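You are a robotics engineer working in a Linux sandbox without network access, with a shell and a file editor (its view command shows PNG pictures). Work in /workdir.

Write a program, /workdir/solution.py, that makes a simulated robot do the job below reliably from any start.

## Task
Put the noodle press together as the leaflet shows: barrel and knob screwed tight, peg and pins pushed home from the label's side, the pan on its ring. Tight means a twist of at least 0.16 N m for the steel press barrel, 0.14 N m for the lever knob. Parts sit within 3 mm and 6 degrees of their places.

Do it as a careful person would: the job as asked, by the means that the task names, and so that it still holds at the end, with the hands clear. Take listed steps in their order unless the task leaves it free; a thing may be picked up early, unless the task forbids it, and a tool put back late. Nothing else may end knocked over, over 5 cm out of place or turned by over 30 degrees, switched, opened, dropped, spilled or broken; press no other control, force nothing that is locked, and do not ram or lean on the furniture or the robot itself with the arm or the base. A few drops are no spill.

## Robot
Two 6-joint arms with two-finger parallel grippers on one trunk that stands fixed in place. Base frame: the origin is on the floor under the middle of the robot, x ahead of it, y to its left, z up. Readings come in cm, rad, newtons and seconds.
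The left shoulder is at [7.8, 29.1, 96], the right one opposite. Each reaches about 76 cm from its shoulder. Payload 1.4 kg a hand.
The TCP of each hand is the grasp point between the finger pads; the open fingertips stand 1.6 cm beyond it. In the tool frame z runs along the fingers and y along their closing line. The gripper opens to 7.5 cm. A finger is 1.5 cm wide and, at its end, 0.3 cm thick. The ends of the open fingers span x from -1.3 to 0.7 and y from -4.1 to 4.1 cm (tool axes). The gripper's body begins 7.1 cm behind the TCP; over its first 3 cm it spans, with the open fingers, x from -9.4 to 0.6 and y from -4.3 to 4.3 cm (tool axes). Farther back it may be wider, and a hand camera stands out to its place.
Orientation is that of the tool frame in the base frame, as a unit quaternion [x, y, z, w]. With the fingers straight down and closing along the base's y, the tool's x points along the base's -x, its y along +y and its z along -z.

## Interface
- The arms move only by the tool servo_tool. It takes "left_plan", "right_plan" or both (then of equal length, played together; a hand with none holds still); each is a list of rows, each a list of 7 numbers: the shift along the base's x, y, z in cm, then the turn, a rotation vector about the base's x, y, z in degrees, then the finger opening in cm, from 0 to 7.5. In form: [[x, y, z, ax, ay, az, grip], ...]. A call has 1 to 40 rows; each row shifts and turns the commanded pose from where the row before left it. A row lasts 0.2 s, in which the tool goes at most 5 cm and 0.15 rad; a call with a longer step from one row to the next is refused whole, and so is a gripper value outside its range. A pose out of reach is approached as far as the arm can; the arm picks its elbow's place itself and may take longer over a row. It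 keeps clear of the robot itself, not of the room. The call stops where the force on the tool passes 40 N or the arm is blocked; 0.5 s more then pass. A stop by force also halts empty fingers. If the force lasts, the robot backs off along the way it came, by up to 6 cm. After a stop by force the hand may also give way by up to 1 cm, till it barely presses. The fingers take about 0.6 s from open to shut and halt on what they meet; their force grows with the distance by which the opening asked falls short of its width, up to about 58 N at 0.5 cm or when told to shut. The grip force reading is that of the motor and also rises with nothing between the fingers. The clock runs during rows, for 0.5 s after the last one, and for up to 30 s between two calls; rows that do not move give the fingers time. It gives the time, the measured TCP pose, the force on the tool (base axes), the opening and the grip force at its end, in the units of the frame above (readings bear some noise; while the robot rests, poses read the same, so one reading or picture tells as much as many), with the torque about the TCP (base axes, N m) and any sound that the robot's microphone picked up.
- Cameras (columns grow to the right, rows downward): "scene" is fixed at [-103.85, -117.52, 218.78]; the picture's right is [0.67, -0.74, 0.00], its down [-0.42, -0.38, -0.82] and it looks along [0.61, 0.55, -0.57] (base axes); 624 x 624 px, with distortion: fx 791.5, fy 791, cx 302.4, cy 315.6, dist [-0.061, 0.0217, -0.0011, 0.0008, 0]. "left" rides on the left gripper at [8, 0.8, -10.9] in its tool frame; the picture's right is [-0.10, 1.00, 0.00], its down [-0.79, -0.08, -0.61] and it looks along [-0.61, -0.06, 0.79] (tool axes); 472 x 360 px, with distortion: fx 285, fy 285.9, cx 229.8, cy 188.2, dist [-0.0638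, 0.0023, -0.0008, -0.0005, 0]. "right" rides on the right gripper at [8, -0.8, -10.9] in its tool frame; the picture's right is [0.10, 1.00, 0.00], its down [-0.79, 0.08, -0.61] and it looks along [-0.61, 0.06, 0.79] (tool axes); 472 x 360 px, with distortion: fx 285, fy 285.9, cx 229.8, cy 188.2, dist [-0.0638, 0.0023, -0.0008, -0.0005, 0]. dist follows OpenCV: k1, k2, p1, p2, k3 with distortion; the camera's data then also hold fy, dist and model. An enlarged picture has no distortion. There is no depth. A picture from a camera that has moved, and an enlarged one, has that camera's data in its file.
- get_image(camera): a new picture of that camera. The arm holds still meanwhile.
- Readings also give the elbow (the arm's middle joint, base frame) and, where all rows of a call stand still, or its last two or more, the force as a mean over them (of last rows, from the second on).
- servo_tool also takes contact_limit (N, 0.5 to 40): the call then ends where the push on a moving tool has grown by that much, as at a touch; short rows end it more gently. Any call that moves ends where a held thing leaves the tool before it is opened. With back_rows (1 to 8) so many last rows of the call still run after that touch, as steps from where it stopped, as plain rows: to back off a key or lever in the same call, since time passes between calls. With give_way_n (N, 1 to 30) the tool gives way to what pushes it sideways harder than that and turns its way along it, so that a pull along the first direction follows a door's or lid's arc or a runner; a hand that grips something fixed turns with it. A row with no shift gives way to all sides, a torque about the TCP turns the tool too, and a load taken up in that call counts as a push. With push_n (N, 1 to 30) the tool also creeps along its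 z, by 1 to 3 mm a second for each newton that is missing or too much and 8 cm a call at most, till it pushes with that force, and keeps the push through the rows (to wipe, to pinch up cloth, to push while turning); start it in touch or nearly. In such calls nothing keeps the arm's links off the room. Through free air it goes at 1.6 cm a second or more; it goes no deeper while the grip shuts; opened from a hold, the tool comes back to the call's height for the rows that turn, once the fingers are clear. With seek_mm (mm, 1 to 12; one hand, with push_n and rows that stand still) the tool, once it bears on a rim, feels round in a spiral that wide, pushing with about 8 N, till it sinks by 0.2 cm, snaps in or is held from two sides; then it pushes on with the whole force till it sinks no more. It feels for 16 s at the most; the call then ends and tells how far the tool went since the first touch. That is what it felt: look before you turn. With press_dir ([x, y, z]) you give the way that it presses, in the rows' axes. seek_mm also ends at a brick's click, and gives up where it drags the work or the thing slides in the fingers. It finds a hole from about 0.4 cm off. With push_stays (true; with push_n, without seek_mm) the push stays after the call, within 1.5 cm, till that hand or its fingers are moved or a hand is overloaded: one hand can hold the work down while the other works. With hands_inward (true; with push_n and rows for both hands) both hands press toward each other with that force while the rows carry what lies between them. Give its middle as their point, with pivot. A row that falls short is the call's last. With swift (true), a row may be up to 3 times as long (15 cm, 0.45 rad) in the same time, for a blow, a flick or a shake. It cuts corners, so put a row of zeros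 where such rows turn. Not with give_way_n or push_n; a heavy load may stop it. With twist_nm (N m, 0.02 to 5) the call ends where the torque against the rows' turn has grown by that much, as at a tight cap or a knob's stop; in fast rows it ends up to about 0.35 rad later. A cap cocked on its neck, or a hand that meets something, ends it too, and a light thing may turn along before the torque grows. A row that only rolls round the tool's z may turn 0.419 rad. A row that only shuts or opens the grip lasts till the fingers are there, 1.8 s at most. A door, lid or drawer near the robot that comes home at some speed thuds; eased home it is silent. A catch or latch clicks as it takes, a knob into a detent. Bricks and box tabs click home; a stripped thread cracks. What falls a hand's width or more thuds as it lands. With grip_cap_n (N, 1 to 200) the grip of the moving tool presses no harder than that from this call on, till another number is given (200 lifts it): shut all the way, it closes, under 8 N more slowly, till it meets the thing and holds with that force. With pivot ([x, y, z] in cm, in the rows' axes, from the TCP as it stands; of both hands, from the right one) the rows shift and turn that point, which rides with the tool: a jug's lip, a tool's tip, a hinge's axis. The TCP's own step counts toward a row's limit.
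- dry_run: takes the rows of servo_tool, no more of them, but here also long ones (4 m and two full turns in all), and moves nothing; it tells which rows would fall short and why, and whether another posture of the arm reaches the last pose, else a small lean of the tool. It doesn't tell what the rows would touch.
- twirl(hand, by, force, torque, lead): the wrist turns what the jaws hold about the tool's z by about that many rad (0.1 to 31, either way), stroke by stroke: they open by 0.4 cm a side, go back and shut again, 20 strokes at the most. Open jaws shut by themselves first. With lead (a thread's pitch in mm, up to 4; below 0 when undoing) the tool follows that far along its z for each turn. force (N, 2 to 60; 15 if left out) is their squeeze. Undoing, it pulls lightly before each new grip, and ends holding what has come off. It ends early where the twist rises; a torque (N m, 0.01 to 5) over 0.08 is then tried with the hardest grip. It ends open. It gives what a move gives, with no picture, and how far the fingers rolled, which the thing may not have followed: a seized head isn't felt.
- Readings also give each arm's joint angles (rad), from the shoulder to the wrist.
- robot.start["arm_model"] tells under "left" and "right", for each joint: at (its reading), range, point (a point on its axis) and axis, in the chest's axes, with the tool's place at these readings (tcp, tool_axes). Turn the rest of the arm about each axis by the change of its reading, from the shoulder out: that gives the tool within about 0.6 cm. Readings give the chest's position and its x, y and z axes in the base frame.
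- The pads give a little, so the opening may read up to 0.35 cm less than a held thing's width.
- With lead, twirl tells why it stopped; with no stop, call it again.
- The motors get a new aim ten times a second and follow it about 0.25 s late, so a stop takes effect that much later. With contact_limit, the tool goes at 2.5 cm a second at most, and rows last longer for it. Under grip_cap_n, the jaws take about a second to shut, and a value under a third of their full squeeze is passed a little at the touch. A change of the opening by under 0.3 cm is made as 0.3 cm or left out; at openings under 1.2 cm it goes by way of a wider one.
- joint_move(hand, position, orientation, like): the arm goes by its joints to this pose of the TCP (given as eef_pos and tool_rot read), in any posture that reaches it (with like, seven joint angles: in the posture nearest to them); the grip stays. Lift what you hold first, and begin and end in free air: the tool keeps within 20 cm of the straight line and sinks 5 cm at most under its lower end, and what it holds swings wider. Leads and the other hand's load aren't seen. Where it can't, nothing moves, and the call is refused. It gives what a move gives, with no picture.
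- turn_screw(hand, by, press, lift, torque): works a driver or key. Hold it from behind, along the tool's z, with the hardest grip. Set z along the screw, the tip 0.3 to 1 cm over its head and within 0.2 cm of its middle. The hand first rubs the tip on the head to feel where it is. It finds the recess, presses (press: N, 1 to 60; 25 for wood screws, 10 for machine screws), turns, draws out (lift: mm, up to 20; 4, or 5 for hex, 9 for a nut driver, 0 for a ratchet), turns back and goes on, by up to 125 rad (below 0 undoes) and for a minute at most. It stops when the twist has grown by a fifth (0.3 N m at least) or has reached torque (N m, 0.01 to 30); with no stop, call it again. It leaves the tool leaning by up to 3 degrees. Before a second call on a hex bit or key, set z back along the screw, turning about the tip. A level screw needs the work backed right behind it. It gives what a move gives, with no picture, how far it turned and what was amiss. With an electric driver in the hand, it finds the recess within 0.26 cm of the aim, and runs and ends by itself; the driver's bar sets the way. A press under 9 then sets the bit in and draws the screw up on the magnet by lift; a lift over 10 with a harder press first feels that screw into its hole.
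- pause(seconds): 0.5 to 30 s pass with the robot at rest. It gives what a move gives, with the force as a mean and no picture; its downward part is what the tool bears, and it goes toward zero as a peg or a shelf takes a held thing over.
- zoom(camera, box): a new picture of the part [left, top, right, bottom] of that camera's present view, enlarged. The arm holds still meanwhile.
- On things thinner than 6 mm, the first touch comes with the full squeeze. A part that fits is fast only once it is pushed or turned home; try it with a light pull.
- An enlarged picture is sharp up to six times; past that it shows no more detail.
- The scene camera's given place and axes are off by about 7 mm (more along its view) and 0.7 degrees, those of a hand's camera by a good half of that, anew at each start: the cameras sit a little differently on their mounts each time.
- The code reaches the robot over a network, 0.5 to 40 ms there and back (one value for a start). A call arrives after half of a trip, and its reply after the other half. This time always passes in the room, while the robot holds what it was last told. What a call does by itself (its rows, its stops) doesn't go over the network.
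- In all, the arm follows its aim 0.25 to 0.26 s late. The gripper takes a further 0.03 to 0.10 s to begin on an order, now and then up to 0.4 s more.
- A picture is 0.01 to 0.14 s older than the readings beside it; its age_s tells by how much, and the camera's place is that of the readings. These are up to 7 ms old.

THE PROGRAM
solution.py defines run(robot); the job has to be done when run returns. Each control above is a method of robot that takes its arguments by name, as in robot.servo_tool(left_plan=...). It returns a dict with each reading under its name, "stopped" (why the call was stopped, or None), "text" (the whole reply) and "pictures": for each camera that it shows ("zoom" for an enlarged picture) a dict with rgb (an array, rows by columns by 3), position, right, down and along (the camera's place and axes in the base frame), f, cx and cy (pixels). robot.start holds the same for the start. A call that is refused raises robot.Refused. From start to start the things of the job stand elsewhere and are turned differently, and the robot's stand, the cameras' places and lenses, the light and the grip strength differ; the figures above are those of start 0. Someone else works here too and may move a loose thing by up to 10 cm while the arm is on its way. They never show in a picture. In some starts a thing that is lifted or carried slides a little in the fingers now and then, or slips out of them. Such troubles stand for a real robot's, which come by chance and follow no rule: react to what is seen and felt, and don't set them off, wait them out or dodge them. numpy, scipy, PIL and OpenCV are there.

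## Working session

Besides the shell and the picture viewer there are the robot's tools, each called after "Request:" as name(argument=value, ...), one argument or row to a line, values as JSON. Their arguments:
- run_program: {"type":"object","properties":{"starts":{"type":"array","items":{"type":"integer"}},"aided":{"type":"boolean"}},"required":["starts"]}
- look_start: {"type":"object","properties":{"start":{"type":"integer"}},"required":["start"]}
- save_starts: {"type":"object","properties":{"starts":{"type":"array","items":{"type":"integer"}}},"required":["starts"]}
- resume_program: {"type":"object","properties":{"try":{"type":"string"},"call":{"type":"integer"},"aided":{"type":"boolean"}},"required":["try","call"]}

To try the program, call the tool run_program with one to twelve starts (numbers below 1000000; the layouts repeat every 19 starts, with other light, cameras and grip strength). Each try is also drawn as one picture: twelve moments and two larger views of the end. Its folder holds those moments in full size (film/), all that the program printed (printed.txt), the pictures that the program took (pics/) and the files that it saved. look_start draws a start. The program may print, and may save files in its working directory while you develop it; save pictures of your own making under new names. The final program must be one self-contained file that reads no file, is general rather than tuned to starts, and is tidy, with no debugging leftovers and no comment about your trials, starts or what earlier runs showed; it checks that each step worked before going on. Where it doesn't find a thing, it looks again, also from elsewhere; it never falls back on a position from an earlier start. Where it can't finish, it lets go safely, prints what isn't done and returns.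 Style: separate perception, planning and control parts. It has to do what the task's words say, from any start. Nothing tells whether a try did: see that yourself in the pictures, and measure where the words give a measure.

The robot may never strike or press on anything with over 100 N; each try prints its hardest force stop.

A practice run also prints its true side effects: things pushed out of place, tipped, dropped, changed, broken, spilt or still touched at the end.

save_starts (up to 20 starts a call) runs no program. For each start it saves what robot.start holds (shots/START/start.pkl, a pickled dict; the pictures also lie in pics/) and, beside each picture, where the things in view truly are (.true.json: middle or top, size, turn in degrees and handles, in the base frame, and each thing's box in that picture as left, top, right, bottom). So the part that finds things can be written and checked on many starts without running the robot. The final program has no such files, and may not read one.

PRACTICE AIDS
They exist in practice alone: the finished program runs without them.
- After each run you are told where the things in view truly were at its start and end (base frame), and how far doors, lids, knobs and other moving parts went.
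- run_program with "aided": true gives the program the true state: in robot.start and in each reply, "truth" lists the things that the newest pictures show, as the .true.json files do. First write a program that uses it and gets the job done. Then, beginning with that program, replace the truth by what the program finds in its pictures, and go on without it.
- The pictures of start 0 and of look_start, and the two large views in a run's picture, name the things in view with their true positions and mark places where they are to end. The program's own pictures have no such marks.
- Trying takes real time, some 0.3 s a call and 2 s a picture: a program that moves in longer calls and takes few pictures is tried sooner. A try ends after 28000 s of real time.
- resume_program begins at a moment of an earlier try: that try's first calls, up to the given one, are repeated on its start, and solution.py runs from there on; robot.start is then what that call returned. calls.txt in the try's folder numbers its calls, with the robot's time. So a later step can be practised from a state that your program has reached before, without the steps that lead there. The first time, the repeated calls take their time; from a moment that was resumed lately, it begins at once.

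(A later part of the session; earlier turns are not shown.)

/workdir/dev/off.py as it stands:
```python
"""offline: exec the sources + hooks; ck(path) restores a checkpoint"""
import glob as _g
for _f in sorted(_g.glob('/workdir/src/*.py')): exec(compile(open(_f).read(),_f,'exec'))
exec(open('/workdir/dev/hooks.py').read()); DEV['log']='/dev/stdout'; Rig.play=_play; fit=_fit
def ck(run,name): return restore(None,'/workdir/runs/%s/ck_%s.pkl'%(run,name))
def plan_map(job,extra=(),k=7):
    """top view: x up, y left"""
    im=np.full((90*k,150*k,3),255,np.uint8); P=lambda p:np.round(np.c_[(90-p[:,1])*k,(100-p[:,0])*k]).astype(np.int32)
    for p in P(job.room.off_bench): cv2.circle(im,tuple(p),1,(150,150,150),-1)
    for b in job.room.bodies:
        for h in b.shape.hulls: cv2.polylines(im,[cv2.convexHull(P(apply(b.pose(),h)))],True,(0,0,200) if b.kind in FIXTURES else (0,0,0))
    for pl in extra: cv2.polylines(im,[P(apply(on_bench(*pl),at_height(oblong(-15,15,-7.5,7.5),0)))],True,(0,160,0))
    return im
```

```bash
cd /workdir && ls runs/027_start38 | grep fit_0[345] | tr '\n' ' '; ls runs/027_start38/pics 2>/dev/null | wc -l; cat src/f_control.py
```

```text
fit_0305_plunger.jpg fit_0318_plunger.jpg fit_0320_upright.jpg fit_0330_upright.jpg fit_0338_upright.jpg fit_0349_upright.jpg fit_0352_upright.jpg fit_0363_upright.jpg fit_0374_upright.jpg fit_0384_upright.jpg fit_0394_upright.jpg fit_0408_upright.jpg fit_0418_upright.jpg fit_0427_upright.jpg fit_0442_upright.jpg fit_0452_upright.jpg fit_0466_upright.jpg fit_0476_upright.jpg fit_0487_upright.jpg fit_0501_upright.jpg fit_0511_upright.jpg fit_0522_upright.jpg fit_0531_upright.jpg fit_0538_leaflet.jpg fit_0538_upright.jpg fit_0557_upright.jpg fit_0563_upright.jpg fit_0565_upright.jpg fit_0574_upright.jpg fit_0577_upright.jpg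 fit_0583_upright.jpg fit_0585_upright.jpg fit_0592_upright.jpg fit_0596_upright.jpg 0


# ======================================================================================
# Control
# ======================================================================================

STIFFNESS = np.array([80.0, 80.0, 80.0, 10.0, 10.0, 10.0])
DEAD_BAND = np.array([0.006, 0.020, 0.014, 0.016, 0.016, 0.011])
JOINT_SETS = np.array(list(itertools.product((0.0, 1.0), repeat=6)))[1:]


class Arm:
    """One arm's state. Each joint trails its aim by a bias and, either way, by its friction."""

    def __init__(self, hand, reply):
        self.hand, self.calibration = hand, Calibration(hand)
        self.bias, self.friction, self.heading = np.zeros(6), DEAD_BAND.copy(), np.zeros(6)
        self.grip, self.aim, self.pressing = 7.5, None, np.zeros(6)
        self.held, self.held_width, self.weight = None, 0.0, 0.0
        self.tool_read = self.read = self.width = self.stance = None
        self.note(reply)
        self.camera = inv(forward(hand, self.read)) @ camera_pose(reply["pictures"][hand])

    def note(self, reply):
        hand = self.hand
        tool = frame(Rotation.from_quat(reply[hand + "_tool_rot"]).as_matrix(), reply[hand + "_eef_pos"])
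        self.width, self.torque = reply[hand + "_grip_width"], np.array(reply[hand + "_torque"])
        self.force = np.array(reply.get(hand + "_mean force", reply[hand + "_contact_force"]))
        read, trust = np.delete(reply[hand + "_joint angles"], 2), np.repeat([0.07, 1.0], 3)
        slopes = jacobian(hand, read) * trust[:, None]
        miss = pose_error(forward(hand, read), tool) * trust
        self.read, self.tool_read = read + np.linalg.solve(slopes.T @ slopes + 0.7 * np.eye(6), slopes.T @ miss), tool
        if self.aim is None:
            self.aim = self.read.copy()
        self.stance = Stance(self.calibration, self.read, self.strain(), self.width)

    def strain(self):
        return np.clip(2 * (self.aim - self.read - self.bias) / self.friction, -1, 1)

    def joints(self):
        return self.stance.joints()

    def tool(self):
        return self.calibration.forward(self.joints())

    def holds(self):
        return self.width > 0.3 * self.held_width

    def yield_to(self, q, force, torque=np.zeros(3), point=np.zeros(3)):
        """How far the aims have to lead for the tool to exert a force (N) and torque (N m)."""
        return jacobian(self.hand, q, point).T @ np.r_[np.asarray(force) / 100, torque] / STIFFNESS

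    def wrench(self, force, point):
        """A force at a point on the tool, as a force and a torque about the TCP."""
        return np.r_[force, np.cross(self.tool()[:3, :3] @ point, force) / 100]

    def lead(self, q):
        """What the aims need beyond friction to keep the arm at q with its load."""
        if self.held is None:
            return self.bias
        middle = apply(self.held.local(), self.held.shape.middle)
        return self.bias + self.yield_to(q, self.weight * Z, point=middle)

    def aims_along(self, path, wrenches=np.zeros(6)):
        """Aims for rows of true joint angles and of wrenches; a joint that need not move keeps its aim."""
        aims, aim, reached = [], self.aim - self.pressing, self.joints()
        wrenches = np.broadcast_to(wrenches, np.shape(path))
        self.heading = np.zeros(6)
        for i, q in enumerate(path):
            ahead = path[min(i + 2, len(path) - 1)] - reached
            moves = (np.abs(ahead) > 0.0012) | (self.heading * (q - reached) > 0)
            self.heading = np.where(moves, np.sign(np.where(np.abs(q - reached) > 0.002, q - reached, ahead)), self.heading)
            wanted = self.calibration.read_joints(q, self.heading) + self.lead(q) + self.friction * self.heading
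            aim, reached = np.where(moves, wanted, aim), np.where(moves, q, reached)
            self.pressing = self.yield_to(q, wrenches[i, :3], wrenches[i, 3:]) if wrenches[i].any() else np.zeros(6)
            aims.append(aim + self.pressing)
        return np.array(aims)

    def learn(self, before):
        """After a move through free air, correct bias and friction by how far the joints trail."""
        trail = self.aim - self.read - self.lead(self.joints()) - self.friction * self.heading
        stuck = np.abs(self.read - before) < 0.0015
        trail = np.clip(trail + 0.002 * stuck * self.heading, -0.02, 0.02) * np.abs(self.heading)
        self.bias = np.clip(self.bias + 0.45 * trail, -3 * DEAD_BAND, 3 * DEAD_BAND)
        self.friction = np.clip(self.friction + 0.15 * trail * self.heading, 0.4 * DEAD_BAND, 2 * DEAD_BAND)

    def rest_aim(self):
        return self.read + self.lead(self.joints())


def rows_between(a, b, grip):
    step = pose_error(a, b)
    count = int(max(norm(step[:3]) / 4.8, norm(step[3:]) / 0.145)) + 1
    return [[*map(float, step[:3] / count), *map(float, step[3:] / count / DEG), float(grip)]] * count


def paced(hand, corners, speed):
    """Joint angles for each row along a path that slows down at its corners."""
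    path = []
    for a, b in zip(corners, corners[1:]):
        tools = forward(hand, np.linspace(a, b, 9))
        steps = np.array([pose_error(s, t) for s, t in zip(tools, tools[1:])])
        rows = max(8 * norm(steps[:, :3]).max() / 4.0, 8 * norm(steps[:, 3:]).max() / 0.125, np.abs(b - a).max() / 0.12)
        count = int(rows / speed + 2.5)
        pace = np.minimum(np.minimum(np.arange(count), np.arange(count)[::-1]) + 1, 3)
        path += list(a + np.outer(np.cumsum(pace) / pace.sum(), b - a))


class Rig:
    """The robot: both arms and the cameras."""

    def __init__(self, robot):
        self.robot = robot
        self.arms = {hand: Arm(hand, robot.start) for hand in HANDS}
        self.scene_mount = Unknown(spread6((0.8, 0.8, 1.5), 0.8))

    def other(self, arm):
        return self.arms[HANDS[1 - HANDS.index(arm.hand)]]

    def note(self, reply):
        for arm in self.arms.values():
            arm.note(reply)

    def as_picture(self, data, camera):
        stances = {hand: arm.stance for hand, arm in self.arms.items()}
        if camera == "scene":
            return Picture(data, camera, stances, self.scene_mount)
        arm = self.arms[camera]
        return Picture(data, camera, stances, arm.calibration.mount, forward(camera, arm.read))

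    def picture(self, camera, box=None):
        if box is None:
            reply, name = self.robot.get_image(camera=camera), camera
        else:
            reply, name = self.robot.zoom(camera=camera, box=[int(v) for v in box]), "zoom"
        return self.as_picture(reply["pictures"][name], camera)

    def play(self, aims, rest=0, **stops):
        """Send rows of joint aims to one arm or both. A stop raises Halted."""
        plans = {}
        for arm, joints in aims.items():
            joints = np.clip(np.vstack([arm.aim, joints]), JOINT_LOW + 0.005, JOINT_HIGH - 0.005)
            tools, arm.aim = forward(arm.hand, joints), joints[-1]
            plans[arm] = [row for a, b in zip(tools, tools[1:]) for row in rows_between(a, b, arm.grip)]
        length = max(len(rows) for rows in plans.values()) + rest
        for arm, rows in plans.items():
            rows += [[0.0] * 6 + [float(arm.grip)]] * (length - len(rows))
        for i in range(0, length, 40):
            reply = self.robot.servo_tool(**{arm.hand + "_plan": rows[i:i + 40] for arm, rows in plans.items()}, **stops)
            self.note(reply)
            if reply["stopped"]:
                for arm in plans:
                    arm.aim, arm.pressing = arm.read.copy(), np.zeros(6)
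                raise Halted(str(reply["stopped"]))

    def follow(self, paths, free=True):
        """Move along rows of true joint angles; free says that nothing is being touched."""
        before = {arm: arm.read for arm in paths}
        self.play({arm: arm.aims_along(path) for arm, path in paths.items()}, rest=int(free))
        for arm in paths:
            if arm.held and not arm.holds():
                raise Halted("the %s has slipped out" % arm.held.kind)
            if free:
                arm.learn(before[arm])

    def travel(self, arm, corners):
        self.follow({arm: paced(arm.hand, corners, 0.75 if arm.held else 1.0)})

    def line(self, arm, targets, pace=1.2):
        """True joint angles along straight lines of the tool, at most pace cm a row."""
        tools = [arm.tool()]
        for target in targets:
            step = pose_error(tools[-1], target)
            count = int(max(norm(step[:3]), 15 * norm(step[3:])) / pace + 1.5)
            t = np.arange(1, count + 1) / count
            tools += [blend(tools[-1], target, share) for share in 0.6 * t + 0.2 * (1 - np.cos(np.pi * t))]
        path = arm.calibration.inverse(np.array(tools[1:]))
        if np.isnan(path).any():
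            raise Stuck("out of the %s arm's reach" % arm.hand)
        return path

    def glide(self, arm, *targets, pace=1.2, free=True):
        self.follow({arm: self.line(arm, targets, pace)}, free)

    def settle(self, arm, target, point=np.zeros(3), within=0.1, angle=1.0, axis=Z, along=0.15, tries=8):
        """Bring a point on the tool to its target by nudging the joints that help most."""
        scale = np.eye(6) / np.repeat([within, angle * DEG], 3)
        scale[:3, :3] += np.outer(axis, axis) * (1 / along - 1 / within)
        for attempt in range(tries + 1):
            miss = scale @ pose_error(arm.tool(), target, point)
            if norm(miss) < 1 + 0.07 * attempt or attempt == tries:
                return norm(miss)
            slopes = scale @ jacobian(arm.hand, arm.joints(), point) * JOINT_SETS[:, None]
            steps = np.linalg.pinv(slopes) @ miss
            jerks = (0.0025 + 0.0015 * (steps * arm.strain() <= 0)) * JOINT_SETS
            expected = norm(miss - (slopes @ steps[..., None])[..., 0]) ** 2 + ((slopes * jerks[:, None]) ** 2).sum((1, 2))
            expected += 3 * (np.abs(steps) < 0.0015).sum(1, where=JOINT_SETS > 0)
            goal = arm.joints() + steps[expected.argmin()]
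            self.follow({arm: np.linspace(arm.joints(), goal, 2 + int(np.abs(steps[expected.argmin()]).max() / 0.03))[1:]})

    def press(self, moves, **stops):
        """Move along rows of true joint angles against something that takes the given wrenches."""
        self.play({arm: arm.aims_along(path, wrenches) for arm, (path, wrenches) in moves.items()}, rest=1, **stops)

    def set_grip(self, arm, width):
        arm.grip = width
        self.play({arm: [arm.aim]})
        if width > 0 and abs(arm.width - width) > 0.4:
            self.play({arm: [arm.aim]}, rest=2)

    def relax(self, *arms):
        """Take the aims back to where the arms are, so that they press on nothing."""
        self.play({arm: np.linspace(arm.aim, arm.rest_aim(), 3 + int(np.abs(arm.aim - arm.read).max() / 0.05))[1:]
                   for arm in arms})
        for arm in arms:
            arm.pressing = np.zeros(6)
```

```bash
cd /workdir && cat /tmp/m1.py 2>/dev/null | head -30; ls /tmp/*.py 2>/dev/null | head; for s in 38 39 45 49 54; do echo == $s; grep -E "fetch (second|first) up|miss|push|inserted.*upright|line up.*upright" runs/027_start$s/log.txt | awk '/fetch first upright/{p=1} p' | awk '/inserted second upright True/{print; exit} {print}' | sed 's/ F \[.*//' | cut -c1-90 | head -${N:-34}; done
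```

```text
import sys
exec(open('/workdir/dev/off.py').read())
def moves(run):
    out=[]
    with open('/workdir/runs/%s/moves.pkl'%run,'rb') as f:
        while True:
            try: out.append(pickle.load(f))
            except EOFError: return out
np.set_printoptions(precision=0,suppress=True,linewidth=220)
a,b=int(sys.argv[2]),int(sys.argv[3])
for m in moves(sys.argv[1]):
    if a<=m['call']<=b:
        T=forward(m['hand'],m['read'])
        print(m['call'],m['hand'][0],'/'.join(m['who'][-2:])[:16].ljust(16),len(m['aims']),'daim',1e3*(m['aims'][-1]-m['aim0']),'dread',1e3*(m['read']-m['read0']),'trail',1e3*(m['aims'][-1]-m['read']),'bias',1e3*m['bias'],'fr',1e3*m['friction'],'z %.2f Tz %.2f'%(T[2,3],m['torque'][2]))
np.set_printoptions(precision=2,suppress=True,linewidth=220)
R=turn(Z,-162*DEG)[:3,:3]
for m in moves(sys.argv[1]):
    if a<=m['call']<=b and m['hand']=='left':
        e=pose_error(forward('left',m['read0']),forward('left',m['read'])); print(m['call'],m['who'][-2:],R.T@e[:3],R.T@e[3:]/DEG,m['width'])
/tmp/c1.py
/tmp/c2.py
/tmp/c3.py
/tmp/c4.py
/tmp/c5.py
/tmp/c6.py
/tmp/c7.py
/tmp/canon.py
/tmp/d1.py
/tmp/d2.py
== 38
[318] fetch first upright left 1.29 [ 0.64  0.   -0.77]
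[326] line up first upright 0.63
[338] miss [-0.03 -0.06  0.15] [-0.02  0.01  0.55]
[339] push 0.0 at [-0.04  0.01  2.37] [ 0.05  0.17 -0.55]
[340] push 0.1 at [-0.02  0.1   1.24] [ 0.06 -0.02 -0.02]
[341] push 0.0 at [-0.07  0.06  0.49] [-0.17  0.17  0.04]
[342] push 1.5 at [-0.03  0.   -0.05] [-0.22  0.11 -0.18]
[343] push 5.5 at [ 0.03  0.07 -0.17] [-0.12 -0.02 -0.22]
[344] push 5.5 at [ 0.01  0.06 -0.01] [ 0.21  0.4  -0.09]
[344] inserted first upright True short by -0.01
[349] fetch second upright left 4.64 [ 0.    0.94 -0.34]
[359] line up second upright 1.72
[374] miss [0.15 0.31 0.28] [ 0.36 -0.95 -0.33]
[384] miss [0.06 0.29 0.24] [ 0.29 -0.22 -0.78]
[394] miss [-0.17  0.27  0.18] [ 0.08  0.44 -1.18]
[395] push 0.0 at [0.15 0.28 2.89] [ 2.12 -1.39  2.32]
[396] push 2.7 at [0.13 0.24 2.82] [ 3.52 -1.14  2.6 ]
[396] inserted second upright False short by 2.82
[408] miss [-0.11  0.43 -0.17] [ 2.82 -0.55  0.23]
[418] miss [0.11 0.12 0.09] [ 0.46 -0.07 -0.22]
[427] miss [0.23 0.12 0.09] [ 0.44 -0.   -0.01]
[428] push 0.0 at [-0.45  0.07  3.01] [0.43 0.79 0.66]
[429] push 3.3 at [-0.5   0.2   2.91] [2.07 2.36 1.03]
[429] inserted second upright False short by 2.91
[442] miss [ 0.11  0.09 -0.18] [ 0.33 -0.73  1.16]
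[452] miss [-0.01  0.11  0.11] [0.53 0.41 0.84]
[453] push 0.0 at [-0.19  0.14  2.71] [ 0.56 -0.44 -0.39]
[454] push 1.8 at [-0.18  0.27  2.61] [ 2.07 -0.28  0.06]
[454] inserted second upright False short by 2.61
[466] miss [ 0.08  0.49 -0.02] [ 0.06  0.23 -0.31]
[476] miss [ 0.3   0.21 -0.31] [-1.37 -1.11 -0.67]
[487] miss [-0.18  0.23  0.01] [ 0.02  0.03 -0.15]
[488] push 0.0 at [0.34 0.07 2.84] [ 0.94 -1.36  0.87]
[489] push 2.5 at [0.25 0.16 2.81] [ 1.67 -2.16  1.42]
== 39
[248] fetch first upright left 1.24 [-0.5   0.   -0.87]
[255] line up first upright 0.64
[268] miss [-0.   -0.11 -0.03] [-0.21 -0.29  0.7 ]
[269] push 0.0 at [-0.05  0.09  2.36] [ 0.11  0.29 -0.68]
[270] push 0.1 at [-0.05  0.09  1.41] [0.21 0.21 0.11]
[271] push 0.5 at [-0.03  0.09  0.19] [0.17 0.13 0.05]
[272] push 3.7 at [ 0.03  0.09 -0.03] [ 0.04 -0.09 -0.08]
[273] push 4.5 at [-0.01  0.04  0.01] [ 0.03  0.   -0.06]
[273] inserted first upright True short by 0.01
[298] fetch second upright left 1.79 [ 0.   -0.77 -0.64]
[305] line up second upright 0.69
[313] miss [ 0.14 -0.01  0.03] [-0.21  0.27  0.26]
[322] miss [ 0.02 -0.04  0.04] [-0.28  0.08  0.4 ]
[323] push 0.0 at [0.16 0.02 3.01] [ 0.43  0.29 -0.45]
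[324] push 3.3 at [0.17 0.06 2.97] [ 1.71 -0.04  0.04]
[325] push 6.4 at [ 0.11 -0.18  2.85] [ 2.37 -0.38  0.7 ]
[326] push 8.9 at [ 0.13 -0.07  2.79] [ 2.39 -0.95  1.63]
[327] push 11.1 at [0.12 0.17 2.72] [ 2.91 -1.31  2.33]
[328] push 12.0 at [0.07 0.13 2.7 ] [ 3.04 -1.33  2.48]
[328] inserted second upright False short by 2.7
[337] miss [-0.03  0.4  -0.04] [ 2.36 -0.31  1.04]
[347] miss [-0.29 -0.02 -0.12] [1.91 1.13 0.77]
[357] miss [ 0.02 -0.   -0.22] [-0.76  1.76  0.35]
[358] push 0.0 at [ 0.09 -0.02  3.01] [ 1.03 -1.32  0.15]
[359] push 3.3 at [0.12 0.59 2.92] [ 3.14 -1.69  0.4 ]
[359] inserted second upright False short by 2.92
[365] miss [-0.13  0.77 -0.23] [ 3.04 -0.19 -1.1 ]
[375] miss [0.21 0.16 0.17] [ 1.95 -0.89  1.69]
[385] miss [-0.    0.19  0.18] [ 2.07  0.39 -0.24]
[386] push 0.0 at [0.07 0.7  3.05] [ 0.53 -0.88  0.58]
[387] push 3.5 at [0.06 1.1  3.03] [ 3.59 -0.94  0.3 ]
[387] inserted second upright False short by 3.03
[399] miss [-0.68  1.39  0.23] [5.44 1.02 0.24]
[410] miss [ 0.14  0.   -0.37] [-0.99  0.5  -0.93]
== 45
[232] fetch first upright left 1.28 [-0.5   0.   -0.87]
[240] line up first upright 0.64
[250] miss [-0.06 -0.07 -0.14] [-0.19 -0.25  0.7 ]
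[251] push 0.0 at [-0.11  0.02  2.29] [ 0.29  0.4  -0.74]
[252] push 0.0 at [-0.12  0.05  1.49] [ 0.09  0.43 -0.04]
[253] push 1.3 at [-0.11  0.03  0.59] [0.05 0.12 0.02]
[254] push 2.0 at [-0.1   0.06  0.08] [ 0.16  0.01 -0.  ]
[255] push 6.0 at [-0.12  0.04  0.11] [0.16 0.37 0.08]
[255] inserted first upright True short by 0.11
[281] fetch second upright left 1.87 [ 0.64  0.   -0.77]
[291] line up second upright 0.81
[308] miss [-0.18  1.22 -0.1 ] [-0.09  0.33 -0.41]
[319] miss [-0.25  0.69  0.14] [ 2.19  0.88 -0.02]
[329] miss [-0.06  0.34  0.23] [ 1.93  0.35 -0.76]
[330] push 0.0 at [-0.68 -0.38  2.97] [-1.9   0.78  2.07]
[331] push 3.1 at [-0.8  -0.42  2.95] [-1.75  2.29  3.47]
[331] inserted second upright False short by 2.95
[343] miss [0.3  1.11 0.05] [-0.55 -0.34  1.39]
[354] miss [-0.07  0.63 -0.03] [2.24 0.65 0.14]
[364] miss [ 0.25  0.64 -0.09] [ 1.96  0.28 -1.45]
[365] push 0.0 at [-0.98 -0.8   2.97] [-2.18  1.78  4.33]
[366] push 3.1 at [-1.16 -0.98  2.98] [-2.73  3.97  7.22]
[366] inserted second upright False short by 2.98
[379] miss [-0.24  0.33  0.12] [0.42 1.31 0.9 ]
[389] miss [-0.16  0.94  0.02] [-0.15  1.01 -1.2 ]
[400] miss [-0.16  0.6   0.05] [1.81 0.89 0.19]
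[401] push 0.0 at [-0.37 -0.75  2.93] [-2.43  0.14  1.75]
[402] push 2.9 at [-0.6  -1.    2.85] [-3.78  1.22  3.28]
[402] inserted second upright False short by 2.85
[415] miss [ 0.34  0.83 -0.04] [-0.86 -0.31 -1.28]
[426] miss [ 0.11  0.54 -0.03] [ 2.38  0.32 -0.58]
[436] miss [-0.16  0.5  -0.86] [ 1.31 -0.56 -1.84]
[437] push 0.0 at [-0.43 -0.79  3.09] [-2.09  1.89  4.32]
[438] push 3.7 at [-0.57 -1.14  3.02] [-3.69  3.31  6.58]
== 49
[268] fetch first upright left 2.03 [ 0.   -0.64 -0.77]
[277] line up first upright 0.77
[284] miss [-0.06 -0.01  0.12] [ 0.44 -0.15  0.49]
[285] push 0.0 at [ 0.01 -0.06  2.77] [-0.3   0.51 -0.53]
[286] push 2.1 at [0.05 0.02 2.8 ] [-0.13  0.97 -0.61]
[287] push 4.4 at [0.06 0.07 2.82] [ 0.06  1.37 -0.61]
[288] push 6.7 at [ 0.01 -0.03  2.75] [ 0.13  1.95 -1.18]
[289] push 8.7 at [-0.02 -0.09  2.75] [ 0.13  2.46 -1.33]
[290] push 10.7 at [ 0.05 -0.05  2.69] [ 0.18  2.94 -1.39]
[291] push 12.0 at [ 0.03 -0.07  2.61] [ 0.19  3.34 -1.46]
[291] inserted first upright False short by 2.61
[304] miss [-0.05 -0.02 -0.1 ] [-0.1   0.49  0.41]
[305] push 0.0 at [0.02 0.08 2.88] [ 0.35 -0.17 -0.17]
[306] push 2.7 at [0.04 0.1  2.86] [ 0.59  0.24 -0.63]
[307] push 5.2 at [0.01 0.03 2.85] [ 0.63  0.72 -1.08]
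[308] push 7.7 at [-0.03 -0.03  2.82] [ 0.65  1.48 -1.22]
[309] push 10.0 at [-0.01 -0.02  2.75] [ 0.78  2.02 -1.21]
[310] push 12.0 at [-0.01  0.01  2.71] [ 0.99  2.56 -1.19]
[310] inserted first upright False short by 2.71
[322] miss [-0.06  0.13 -0.14] [0.44 0.02 0.71]
[331] miss [ 0.03 -0.01  0.08] [0.28 0.49 0.19]
[332] push 0.0 at [-0.01 -0.02  2.87] [-0.16  0.11 -0.46]
[333] push 2.6 at [0.02 0.02 2.9 ] [-0.08  0.63 -0.49]
[334] push 5.4 at [0.02 0.01 2.91] [ 0.03  1.04 -0.52]
[335] push 8.2 at [-0.05 -0.13  1.55] [-0.38  1.36 -1.43]
[336] push 4.1 at [ 0.03 -0.01 -0.02] [-0.04 -0.26 -0.78]
[337] push 5.6 at [-0.03 -0.15 -0.  ] [-0.18  0.32 -0.76]
[338] push 8.1 at [-0.08 -0.18 -0.03] [-0.36  0.52 -0.69]
[338] inserted first upright True short by -0.03
[360] fetch second upright left 1.82 [-0.5   0.   -0.87]
[368] line up second upright 0.81
[373] line up second upright 0.78
[387] miss [-0.31 -0.05 -0.05] [0.37 1.95 0.6 ]
[394] miss [0.14 1.15 0.15] [-0.66 -0.03 -1.81]
== 54
[260] fetch first upright left 1.67 [ 0.   -0.77 -0.64]
[269] line up first upright 0.66
[283] miss [-0.05 -0.1  -0.01] [-0.17 -0.24 -0.14]
[284] push 0.0 at [0.2  0.08 3.  ] [0.56 0.37 0.22]
[285] push 3.2 at [0.25 0.14 2.98] [1.23 0.08 0.33]
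[285] inserted first upright False short by 2.98
[297] miss [-0.17 -0.12  0.42] [-0.81  0.74 -0.43]
[306] miss [-0.04  0.15 -0.14] [-0.35 -0.76  0.47]
[316] miss [-0.01 -0.01 -0.2 ] [-0.4  -0.09 -0.03]
[317] push 0.0 at [0.2  0.01 3.05] [ 0.86  0.48 -0.01]
[318] push 3.5 at [0.24 0.25 2.98] [ 1.78  0.21 -0.12]
[318] inserted first upright False short by 2.98
[330] miss [ 0.04 -0.01 -0.02] [ 0.06 -0.04  0.1 ]
[331] push 0.0 at [-0.03  0.08  2.81] [-0.42  0.52  0.37]
[332] push 2.3 at [-0.06 -0.12  1.93] [-0.72  0.73  0.32]
[333] push 0.2 at [-0.03 -0.04  0.27] [-0.59 -0.03 -0.26]
[334] push 0.0 at [-0.06  0.01  0.04] [-0.19  0.42  0.14]
[335] push 4.2 at [-0.03 -0.02  0.02] [-0.16  0.3  -0.11]
[335] inserted first upright True short by 0.02
[340] fetch second upright left 1.88 [ 0.    0.77 -0.64]
[349] line up second upright 0.76
[365] miss [ 0.02 -0.09 -0.03] [0.23 0.02 0.01]
[366] push 0.0 at [-0.35  0.09  3.  ] [0.23 0.82 0.1 ]
[367] push 3.2 at [-0.32  0.13  3.  ] [0.61 1.78 0.09]
[367] inserted second upright False short by 3.0
[375] miss [ 0.07 -0.04  0.03] [-0.31  0.46  0.8 ]
[376] push 0.0 at [-0.49  0.1   2.96] [ 0.52  0.66 -1.01]
[377] push 3.0 at [-0.45  0.13  2.91] [ 0.69  1.61 -1.05]
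[377] inserted second upright False short by 2.91
[386] miss [-0.01  0.04 -0.01] [-0.27  0.08 -0.  ]
[387] push 0.0 at [-0.24  0.07  3.04] [0.19 0.5  0.39]
[388] push 3.4 at [-0.26  0.    3.  ] [0.22 1.27 0.55]
[388] inserted second upright False short by 3.0
[399] miss [ 0.01 -0.01  0.1 ] [ 0.72 -0.22 -0.89]
```

View /workdir/runs/027_start38/fit_0394_upright.jpg

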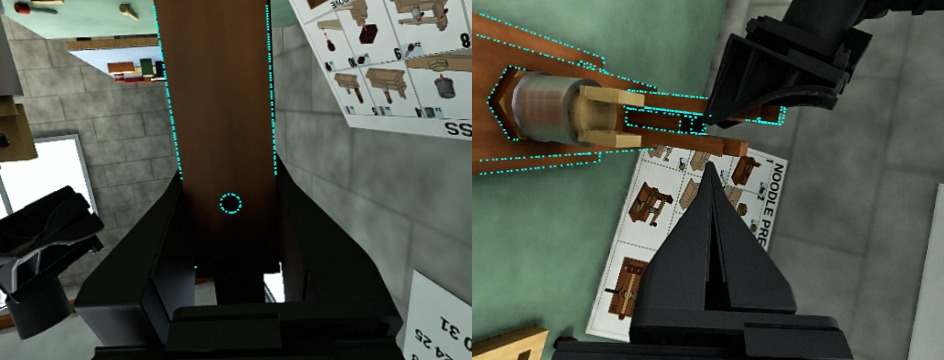

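```bash
cd /workdir && sed -n '1,330p' src/e_plan.py
```

```text
# ======================================================================================
# Planning 1: clearance and paths
# ======================================================================================

TRUNK = (Shape().box(-12, 17, -46, 46, 76, 86, edges=False).box(-8, 5, -6, 6, 60, 150, edges=False)
         .box(0, 12.5, 24, 36, 85, 97, edges=False).box(0, 12.5, -36, -24, 85, 97, edges=False)
         .box(-9, 12, -13, 13, 142, 162, edges=False))
FINE, FREE = 0.1, 2.0
ROOM = 0.07


class Stuck(Exception):
    """A step that did not work out."""


class Halted(Stuck):
    """A move that the robot ended early."""


class Space:
    """The clearance of one arm, and of what it carries, from everything else."""

    def __init__(self, arm, solids, other, width, load=None):
        self.hand, self.calibration, self.other, self.width = arm.hand, arm.calibration, other, width
        self.solids = [(shape, inv(pose), apply(pose, shape.middle), pad) for shape, pose, pad in solids]
        self.riding = hand_balls(width)
        self.riding[-len(HAND_BALLS):, 3] += 0.4
        self.outer = len(self.riding) - 2
        if load is not None:
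            self.riding = np.vstack([self.riding, np.c_[load, np.zeros(len(load))]])

    def joints(self, tools):
        return self.calibration.inverse(tools)

    def room(self, q):
        return joint_room(q - self.calibration.offsets.value)

    def gaps(self, q, bench=True):
        """The least gap for each set of joint angles; gaps over 4 cm count as 4."""
        flat = np.reshape(q, (-1, 6))
        gaps = [self._gaps(flat[i:i + 400], bench) for i in range(0, len(flat), 400)]
        return np.concatenate(gaps + [np.zeros(0)]).reshape(np.shape(q)[:-1])

    def _gaps(self, q, bench):
        centres, radii = self.calibration.balls(q, self.riding)
        riders = len(self.riding)
        own = norm(centres[:, self.outer:riders, None] - centres[:, None, riders + 3:]) - radii[riders + 3:]
        least = np.minimum((own - radii[self.outer:riders, None]).min((1, 2)) + 1.0, 4.0)
        centres, radii = centres[:, :-3], radii[:-3] + 0.8 * (np.arange(len(radii) - 3) >= riders)
        gaps = centres[..., 2] - radii - BENCH if bench else np.full(centres.shape[:2], 4.0)
        squares = (centres ** 2).sum(-1)
        for shape, back, middle, pad in self.solids:
            near = squares - 2 * centres @ middle + middle @ middle < (shape.radius + radii + pad + 4) ** 2
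            if near.any():
                found = shape.distance(apply(back, centres[near])) - radii[np.nonzero(near)[1]] - pad
                gaps[near] = np.minimum(gaps[near], found)
        if self.other is not None:
            balls, sizes = self.other
            apart = np.sqrt(np.maximum(squares[..., None] - 2 * centres @ balls.T + (balls ** 2).sum(1), 0))
            gaps = np.minimum(gaps, (apart - sizes).min(-1) - radii - 0.6)
        return np.minimum(gaps.min(1), least)


def straight(a, b, step=0.035):
    return np.linspace(a, b, 2 + int(np.abs(b - a).max() / step))


def find_path(space, start, goal, margin=FREE, tries=500):
    """Corner points of a free path in joint space: two trees grow till they meet."""
    ends = np.array([start, goal])
    end_gaps, end_room = space.gaps(ends) - 0.15, np.minimum(space.room(ends), 0.03) - 1e-6

    def free_part(a, b):
        q = straight(a, b)
        away = np.abs(q[:, None] - ends).max(-1)
        need = np.minimum((end_gaps + 7 * np.maximum(away - 0.04, 0)).min(1), margin)
        bad = (space.gaps(q) < need) | (space.room(q) < end_room.min())
        return q[:bad.argmax()] if bad.any() else q

    def is_free(a, b):
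        return len(free_part(a, b)) == len(straight(a, b))

    if not end_gaps[1] > -0.5:
        raise Stuck("no room for the %s arm" % space.hand)
    if is_free(start, goal):
        return [start, goal]
    random = np.random.default_rng(1)
    trees = [[[start]], [[goal]]]
    for tree, end in zip(trees, ends):
        tool = space.calibration.forward(end)
        for way in (Z, -tool[:3, 2], (Z - tool[:3, 2]) / 2):
            branch = [end]
            for q in space.joints(np.array([moved(tool, d * way) for d in (3, 6, 10, 14, 18)])):
                if np.isnan(q).any() or not is_free(branch[-1], q):
                    break
                branch = branch + [q]
                tree.append(branch)
    for i in range(tries):
        near, far = (tree[random.integers(len(tree))][-1] for tree in trees[::1 - 2 * (i % 2)])
        target = near + random.uniform(-0.2, 0.6) * (far - near)
        target = target + (0, -0.2, -0.1, 0.1, 0, 0) + random.normal(size=6) * (0.08 + 0.08 * (i // 2 % 7))
        target = np.clip(target, JOINT_LOW + 0.15, JOINT_HIGH - 0.15)
        for tree in trees[::1 - 2 * (i % 2)]:
            branch = min(tree, key=lambda b: norm(b[-1] - target))
            part = free_part(branch[-1], target)
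            if len(part) < 3:
                break
            target = part[-1]
            tree.append(branch + [target])
        if norm(trees[0][-1][-1] - trees[1][-1][-1]) < 1e-9:
            path = trees[0][-1] + trees[1][-1][-2::-1]
            for _ in range(2):
                dense = [start] + [q for a, b in zip(path, path[1:]) for q in np.linspace(a, b, 4)[1:]]
                path, at = [start], 0
                while at < len(dense) - 1:
                    at = next((k for k in range(len(dense) - 1, at + 1, -1) if is_free(dense[at], dense[k])), at + 1)
                    path.append(dense[at])
            return path
    raise Stuck("no free path for the %s arm" % space.hand)


def backed(tools, distance):
    return moved(tools, -distance * tools[..., :3, 2])


def bench_gaps(tools, width):
    """How far the hand stays above the bench."""
    balls = hand_balls(2.0)
    lowest = ((balls[:, :3] @ tools[..., 2, :3, None])[..., 0] - balls[:, 3]).min(-1)
    return tools[..., 2, 3] + lowest - np.abs(tools[..., 2, 1]) * (width - 2.0) / 2 - BENCH


def way_costs(space, ways, leeway=0.0):
    """Costs of ways (n x k tool poses); infinite where one is out of reach or not clear.

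    The first and the last pose need not be met closely, so they may lie nearer to the joints' ends."""
    q = space.joints(ways)
    room = (space.room(q) + np.r_[0.06, np.zeros(q.shape[1] - 2), 0.06]).min(1) + min(0.15 * leeway, 0.04)
    good = (room > ROOM) & (np.abs(np.diff(np.nan_to_num(q), axis=1)).max((1, 2), initial=0) < 0.9)
    good &= bench_gaps(ways, space.width).min(1) + leeway > FINE
    costs = np.full(len(ways), np.inf)
    gaps = space.gaps(q[good], False).min(1, initial=4.0) + leeway
    costs[good] = np.where(gaps > FINE, 0.5 / (np.maximum(gaps, 0) + 0.4) + 0.15 / np.minimum(room[good], 0.4), np.inf)
    return costs


# ======================================================================================
# Planning 2: grasps, and the ways of the parts into the press (in the stand's frame)
# ======================================================================================

def around(count):
    return [np.array([np.cos(a), np.sin(a), 0.0]) for a in np.arange(count) * np.pi / count]


def rim_holds():
    return [(5.05 * side * u + 3.2 * Z, u, 0.3, 9.0, 3.0) for u in around(6) for side in (1, -1)]


# Holds: the point between the pads, the closing line, the width there, how far the fingers
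# may reach below that point, and a cost.
HOLDS = {
    "stand": [((-9.5, 0, 17.0), Y, 1.8, 9.0, 0.0), ((-9.72, 0, 17.0), X, 3.55, 9.0, 2.0)],
    "die": [((0, 0, z), u, 4.8, dip, cost) for u in around(6)[1::2] for z, dip, cost in ((1.4, 0.4, 0.5), (0.9, 0.6, 0.0))],
    "barrel": [((0, 0, 3.5), u, 4.58, 9.0, 0.0) for u in around(12)],
    "plunger": [((0, 0, 9.0), Y, 3.5, 9.0, 0.0)] + [((0, 0, z), u, 3.5, 9.0, 0.5) for u in around(8) for z in (4.0, 6.0)],
    "upright": [((0, 0, 16.0), Y, 1.6, 0.9, 0.3), ((0, 0, 14.0), Y, 1.6, 9.0, 0.0), ((0, 0, 10.0), Y, 1.6, 9.0, 0.2),
                ((0, 0, 13.6), X, 4.0, 9.0, 0.3), ((0, 0, 10.0), X, 4.0, 9.0, 0.5)],
    "lever": [((x, 0, 1.4), Y, 1.8, 1.0, cost) for x, cost in ((-1.2, 0.0), (-3.3, 0.2), (-5.0, 0.7), (4.0, 1.0))],
    "head": [((0, 0, 1.0), X, 4.2, 0.7, 0.0)] + [((0, y, 1.0), X, 4.2, 0.7, 0.6) for y in (-2.0, 2.0)],
    "knob": [((0, 0, 2.4), u, 3.2, 9.0, 0.0) for u in around(12)],
    "pan": [((0, y, 3.3), X, 1.4, 1.0, cost) for y, cost in ((-7.0, 0.0), (-8.5, 0.3), (-10.0, 0.8))] + rim_holds(),
    "pin": [((0, y, 0), X, 1.6, 0.55, cost) for y, cost in ((-1.1, 0.0), (-1.6, 0.2))],
    "peg": [((0, y, 0), X, 1.6, 0.55, cost) for y, cost in ((-1.1, 0.0), (-1.6, 0.2))],
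}
PRESS_POINTS = {"lever": (10.0, 0, 1), "pan": (0, -6.5, 3.3), "die": (1.9, 0, 1)}


class Grasps:
    """All grasps of a kind of part: tool poses in its frame, widths and costs.

    Bold grasps are more finely spaced, and on narrow holds the hand may lean sideways."""

    def __init__(self, kind, down, bold):
        found = []
        for (point, closing, width, dip, cost), tilt, side in itertools.product(
                HOLDS[kind], np.arange(-180, 180, 10 / 3 if bold else 10) * DEG, (1, -1)):
            z = turn(closing, tilt)[:3, :3] @ -Z
            axes = np.array([np.cross(side * closing, z), side * closing, z]).T
            low = down @ axes
            if low[2] > -0.1 and abs(low[1]) < 0.2:
                middle, corner = np.array([0, 0, 0.4]), np.array([0.8 * np.clip(3 * low[0], -1, 1), 0, 1.6])
                excess = 0.8 * abs(low[0]) + 1.2 * low[2] - dip
                contact = middle + (corner - middle) * max(excess, 0) / max((corner - middle) @ low, 0.1)
                pose = frame(axes, -axes @ contact)
                balls = hand_balls(width)[-len(HAND_BALLS) if width < 1 else 0:]
                centres = apply(shift(*point) @ pose, balls[:, :3] - np.reshape((0, 1.5, 3), (3, 1, 1)) * Z)
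                if (SHAPES[kind].distance(centres) - balls[:, 3]).min() > -0.2:
                    for lean in (0, -10, 10, -20, 20)[:1 + 2 * bold * ((1 < width < 2) + (kind in DRIVEN))]:
                        leaning = shift(*point) @ turn(unit(np.cross(closing, down)), lean * DEG) @ pose
                        found.append((leaning, width, cost + 0.5 * (1 - low[2]) + 0.1 * abs(lean)))
        self.poses, self.widths, self.costs = (np.array(a) for a in zip(*found))


def opening(width):
    return min(width + 2.2, 7.5)


SYMMETRY = {"die": turns(Z, 6), "barrel": turns(Z, 24), "knob": turns(Z, 24), "plunger": turns(Z, 2),
            "upright": turns(Z, 2), "head": turns(Z, 2), "pin": turns(Y, 12), "peg": turns(Y, 12),
            "lever": turns(Z, 1), "pan": turns(Z, 1)}


class Step:
    """A part's way into the press: it waits at the first pose, hovers, enters, and ends at the last.

    The guides are the parts that it enters; an opener is a stage of the way that comes before.
    At the end it is pressed firm (N) and shifted snug (cm), then the fingers part by the opening."""

    def __init__(self, name, kind, seat, entry, guides=(), hover=0.45, aside=(0, 0, 0), tip=(0, 0, 0), opener=None,
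                 firm=4.0, snug=(0, 0, 0), opening=0.9, tolerance=0.26):
        self.name, self.kind, self.guides, self.tip = name, kind, guides, np.array(tip, float)
        self.firm, self.snug, self.opening, self.tolerance = firm, np.array(snug, float), opening, tolerance
        self.middle = np.zeros(3) if kind in DRIVEN else SHAPES[kind].middle * (0, 0, 1)
        self.seat, self.depth = shift(*seat), norm(entry)
        self.inward = -np.array(entry) / self.depth
        self.way = np.array([moved(self.seat, offset) for offset in
                             (entry - 2.2 * self.inward + aside, entry - hover * self.inward, np.divide(entry, 2), 0.0)])
        self.stages = [opener, self] if opener else [self]
        self.route = np.concatenate([opener.way[:3], self.way[1:]]) if opener else self.way

    def liking(self, grasps, widths):
        """Extra costs of grasps for this step."""
        if self.kind in SCREWED:
            return np.where(grasps[:, 2, 2] < -0.999, 0.0, np.inf)
        return np.where(widths < 1, np.inf, 0.0) + (self.kind in DRIVEN) * 1.5 * (1 - grasps[:, 1, 2])


SCREWED, DRIVEN = ("barrel", "knob"), ("peg", "pin")
UPRIGHTS = ["first upright", "second upright"]
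STEPS = [
    Step("die", "die", (4, 0, 10.6), (0, 0, 0.8)),
    Step("barrel", "barrel", (4, 0, 12.3), (0, 0, 0.8), hover=1.0),
    Step("plunger", "plunger", (4, 0, 10.9), (0, 0, 6.4)),
    Step("first upright", "upright", (-9.5, 1.8, 8.4), (0, 0, 3.0), aside=(0, 1.8, -0.7)),
    Step("second upright", "upright", (-9.5, -1.8, 8.4), (0, 0, 3.0), aside=(0, -1.8, -0.7)),
    Step("peg", "peg", (-9.5, -4.0, 9.9), (0, -8.4, 0), tip=(0, 8.4, 0)),
    Step("lever", "lever", (3.25, 0, 18.4), (0, 0, 2.6), ["plunger"], tip=(0.75, 0, 0), snug=(-0.25, 0, 0),
         opener=Step("lever's end", "lever", (3.25, 0, 22.0), (0, 0, 3.4), UPRIGHTS, tip=(-12.4, 0, 0), firm=0)),
    Step("pivot pin", "pin", (-9.5, -2.6, 19.7), (0, -5.6, 0), ["second upright"], tip=(0, 5.6, 0)),
    Step("fork pin", "pin", (4.0, -1.75, 19.7), (0, -5.6, 0), ["plunger"], tip=(0, 5.6, 0)),
    Step("head block", "head", (-9.5, 0, 23.4), (0, 0, 2.0), UPRIGHTS),
    Step("knob", "knob", (15.7, 0, 20.0), (0, 0, 1.0), ["lever"], hover=1.0),
    Step("pan", "pan", (4, 0, 1.5), (0, 0, 0.1), aside=(0, -11.0, -1.5), firm=0, opening=3.0, tolerance=0.19),
]

# Where the other hand backs the press against a peg or pin: the face's y, the fingers' opening
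# and the turns of their closing line about the pin, from upright, in degrees.
BACKINGS = {"peg": (4.0, 2.4, np.arange(0, 360, 15)), "pivot pin": (2.6, 2.4, np.arange(0, 360, 15)),
            "fork pin": (0.9, 4.6, (75, 90, 105, 255, 270, 285))}


# ======================================================================================
# Planning 3: views, transfers and the moving of the stand
# ======================================================================================

WORK_POSE = np.array([42.0, 24.0, -160 * DEG])
PARKED = np.array([-0.95, 0.0, 1.65, 1.3, 1.57, 0.0])


def bench_ways(tools):
    """Tool poses of a pick from the bench: waiting, nearing, gripping, lifted."""
    return np.stack([backed(tools, 5.5), backed(tools, 2.5), tools, moved(tools, 3.5 * Z)], -3)


def basis(first, hint):
    first = first / norm(first)[:, None]
    second = np.cross(first, hint)
    second /= norm(second)[:, None]
    return np.stack([first, second, np.cross(first, second)], -1)


def footprint_gaps(places, points):
    """Distances from points to the stand's base for rows of (x, y, yaw)."""
    d = points[None, :, :2] - places[:, None, :2]
    c, s = np.cos(places[:, 2:]), np.sin(places[:, 2:])
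    local = np.stack([d[..., 0] * c + d[..., 1] * s, d[..., 1] * c - d[..., 0] * s], -1)
    return norm(np.maximum(np.abs(local) - (15, 7.5), 0))


def place_of(pose):
    return np.r_[pose[:2, 3], yaw_of(pose)]


def bench_poses(places):
    poses = np.tile(np.eye(4), (len(places), 1, 1))
    c, s = np.cos(places[:, 2]), np.sin(places[:, 2])
    poses[:, 0, 0], poses[:, 0, 1], poses[:, 1, 0], poses[:, 1, 1] = c, -s, s, c
    poses[:, :2, 3], poses[:, 2, 3] = places[:, :2], BENCH
    return poses


def sliding_wrenches(poses, points):
    """The forces (N), and torques (N m) about the given points, that slide the stand through its poses."""
    feet = np.array([apply(pose, at_height(oblong(-15, 15, -7.5, 7.5), 0)) for pose in poses])
    forces = 1.0 * unit(np.gradient(feet, axis=0) * (1, 1, 0) + 1e-9)
    return np.hstack([forces.sum(1), np.cross(feet - points[:, None], forces).sum(1) * (0, 0, 0.01)])


class Transfer:
    """Which arm takes a part and how; spot is set where it only goes to another place on the bench."""

    def __init__(self, body, arm, grasp, width, cost, spot=None):
        self.body, self.arm, self.grasp, self.width, self.cost, self.spot = body, arm, grasp, width, cost, spot


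class Planner:
    def __init__(self, room, arms):
        self.room, self.arms = room, arms
        self.random = np.random.default_rng(0)
        self.known_grasps = {}
        self.unrest = 0.0

    def partner(self, arm):
        return self.arms[HANDS[1 - HANDS.index(arm.hand)]]

    def space(self, arm, width, but=(), other=None, load=False, unseen=True):
        """The other arm is taken to be at the given joint angles; if there are none, parked."""
        partner = self.partner(arm)
```

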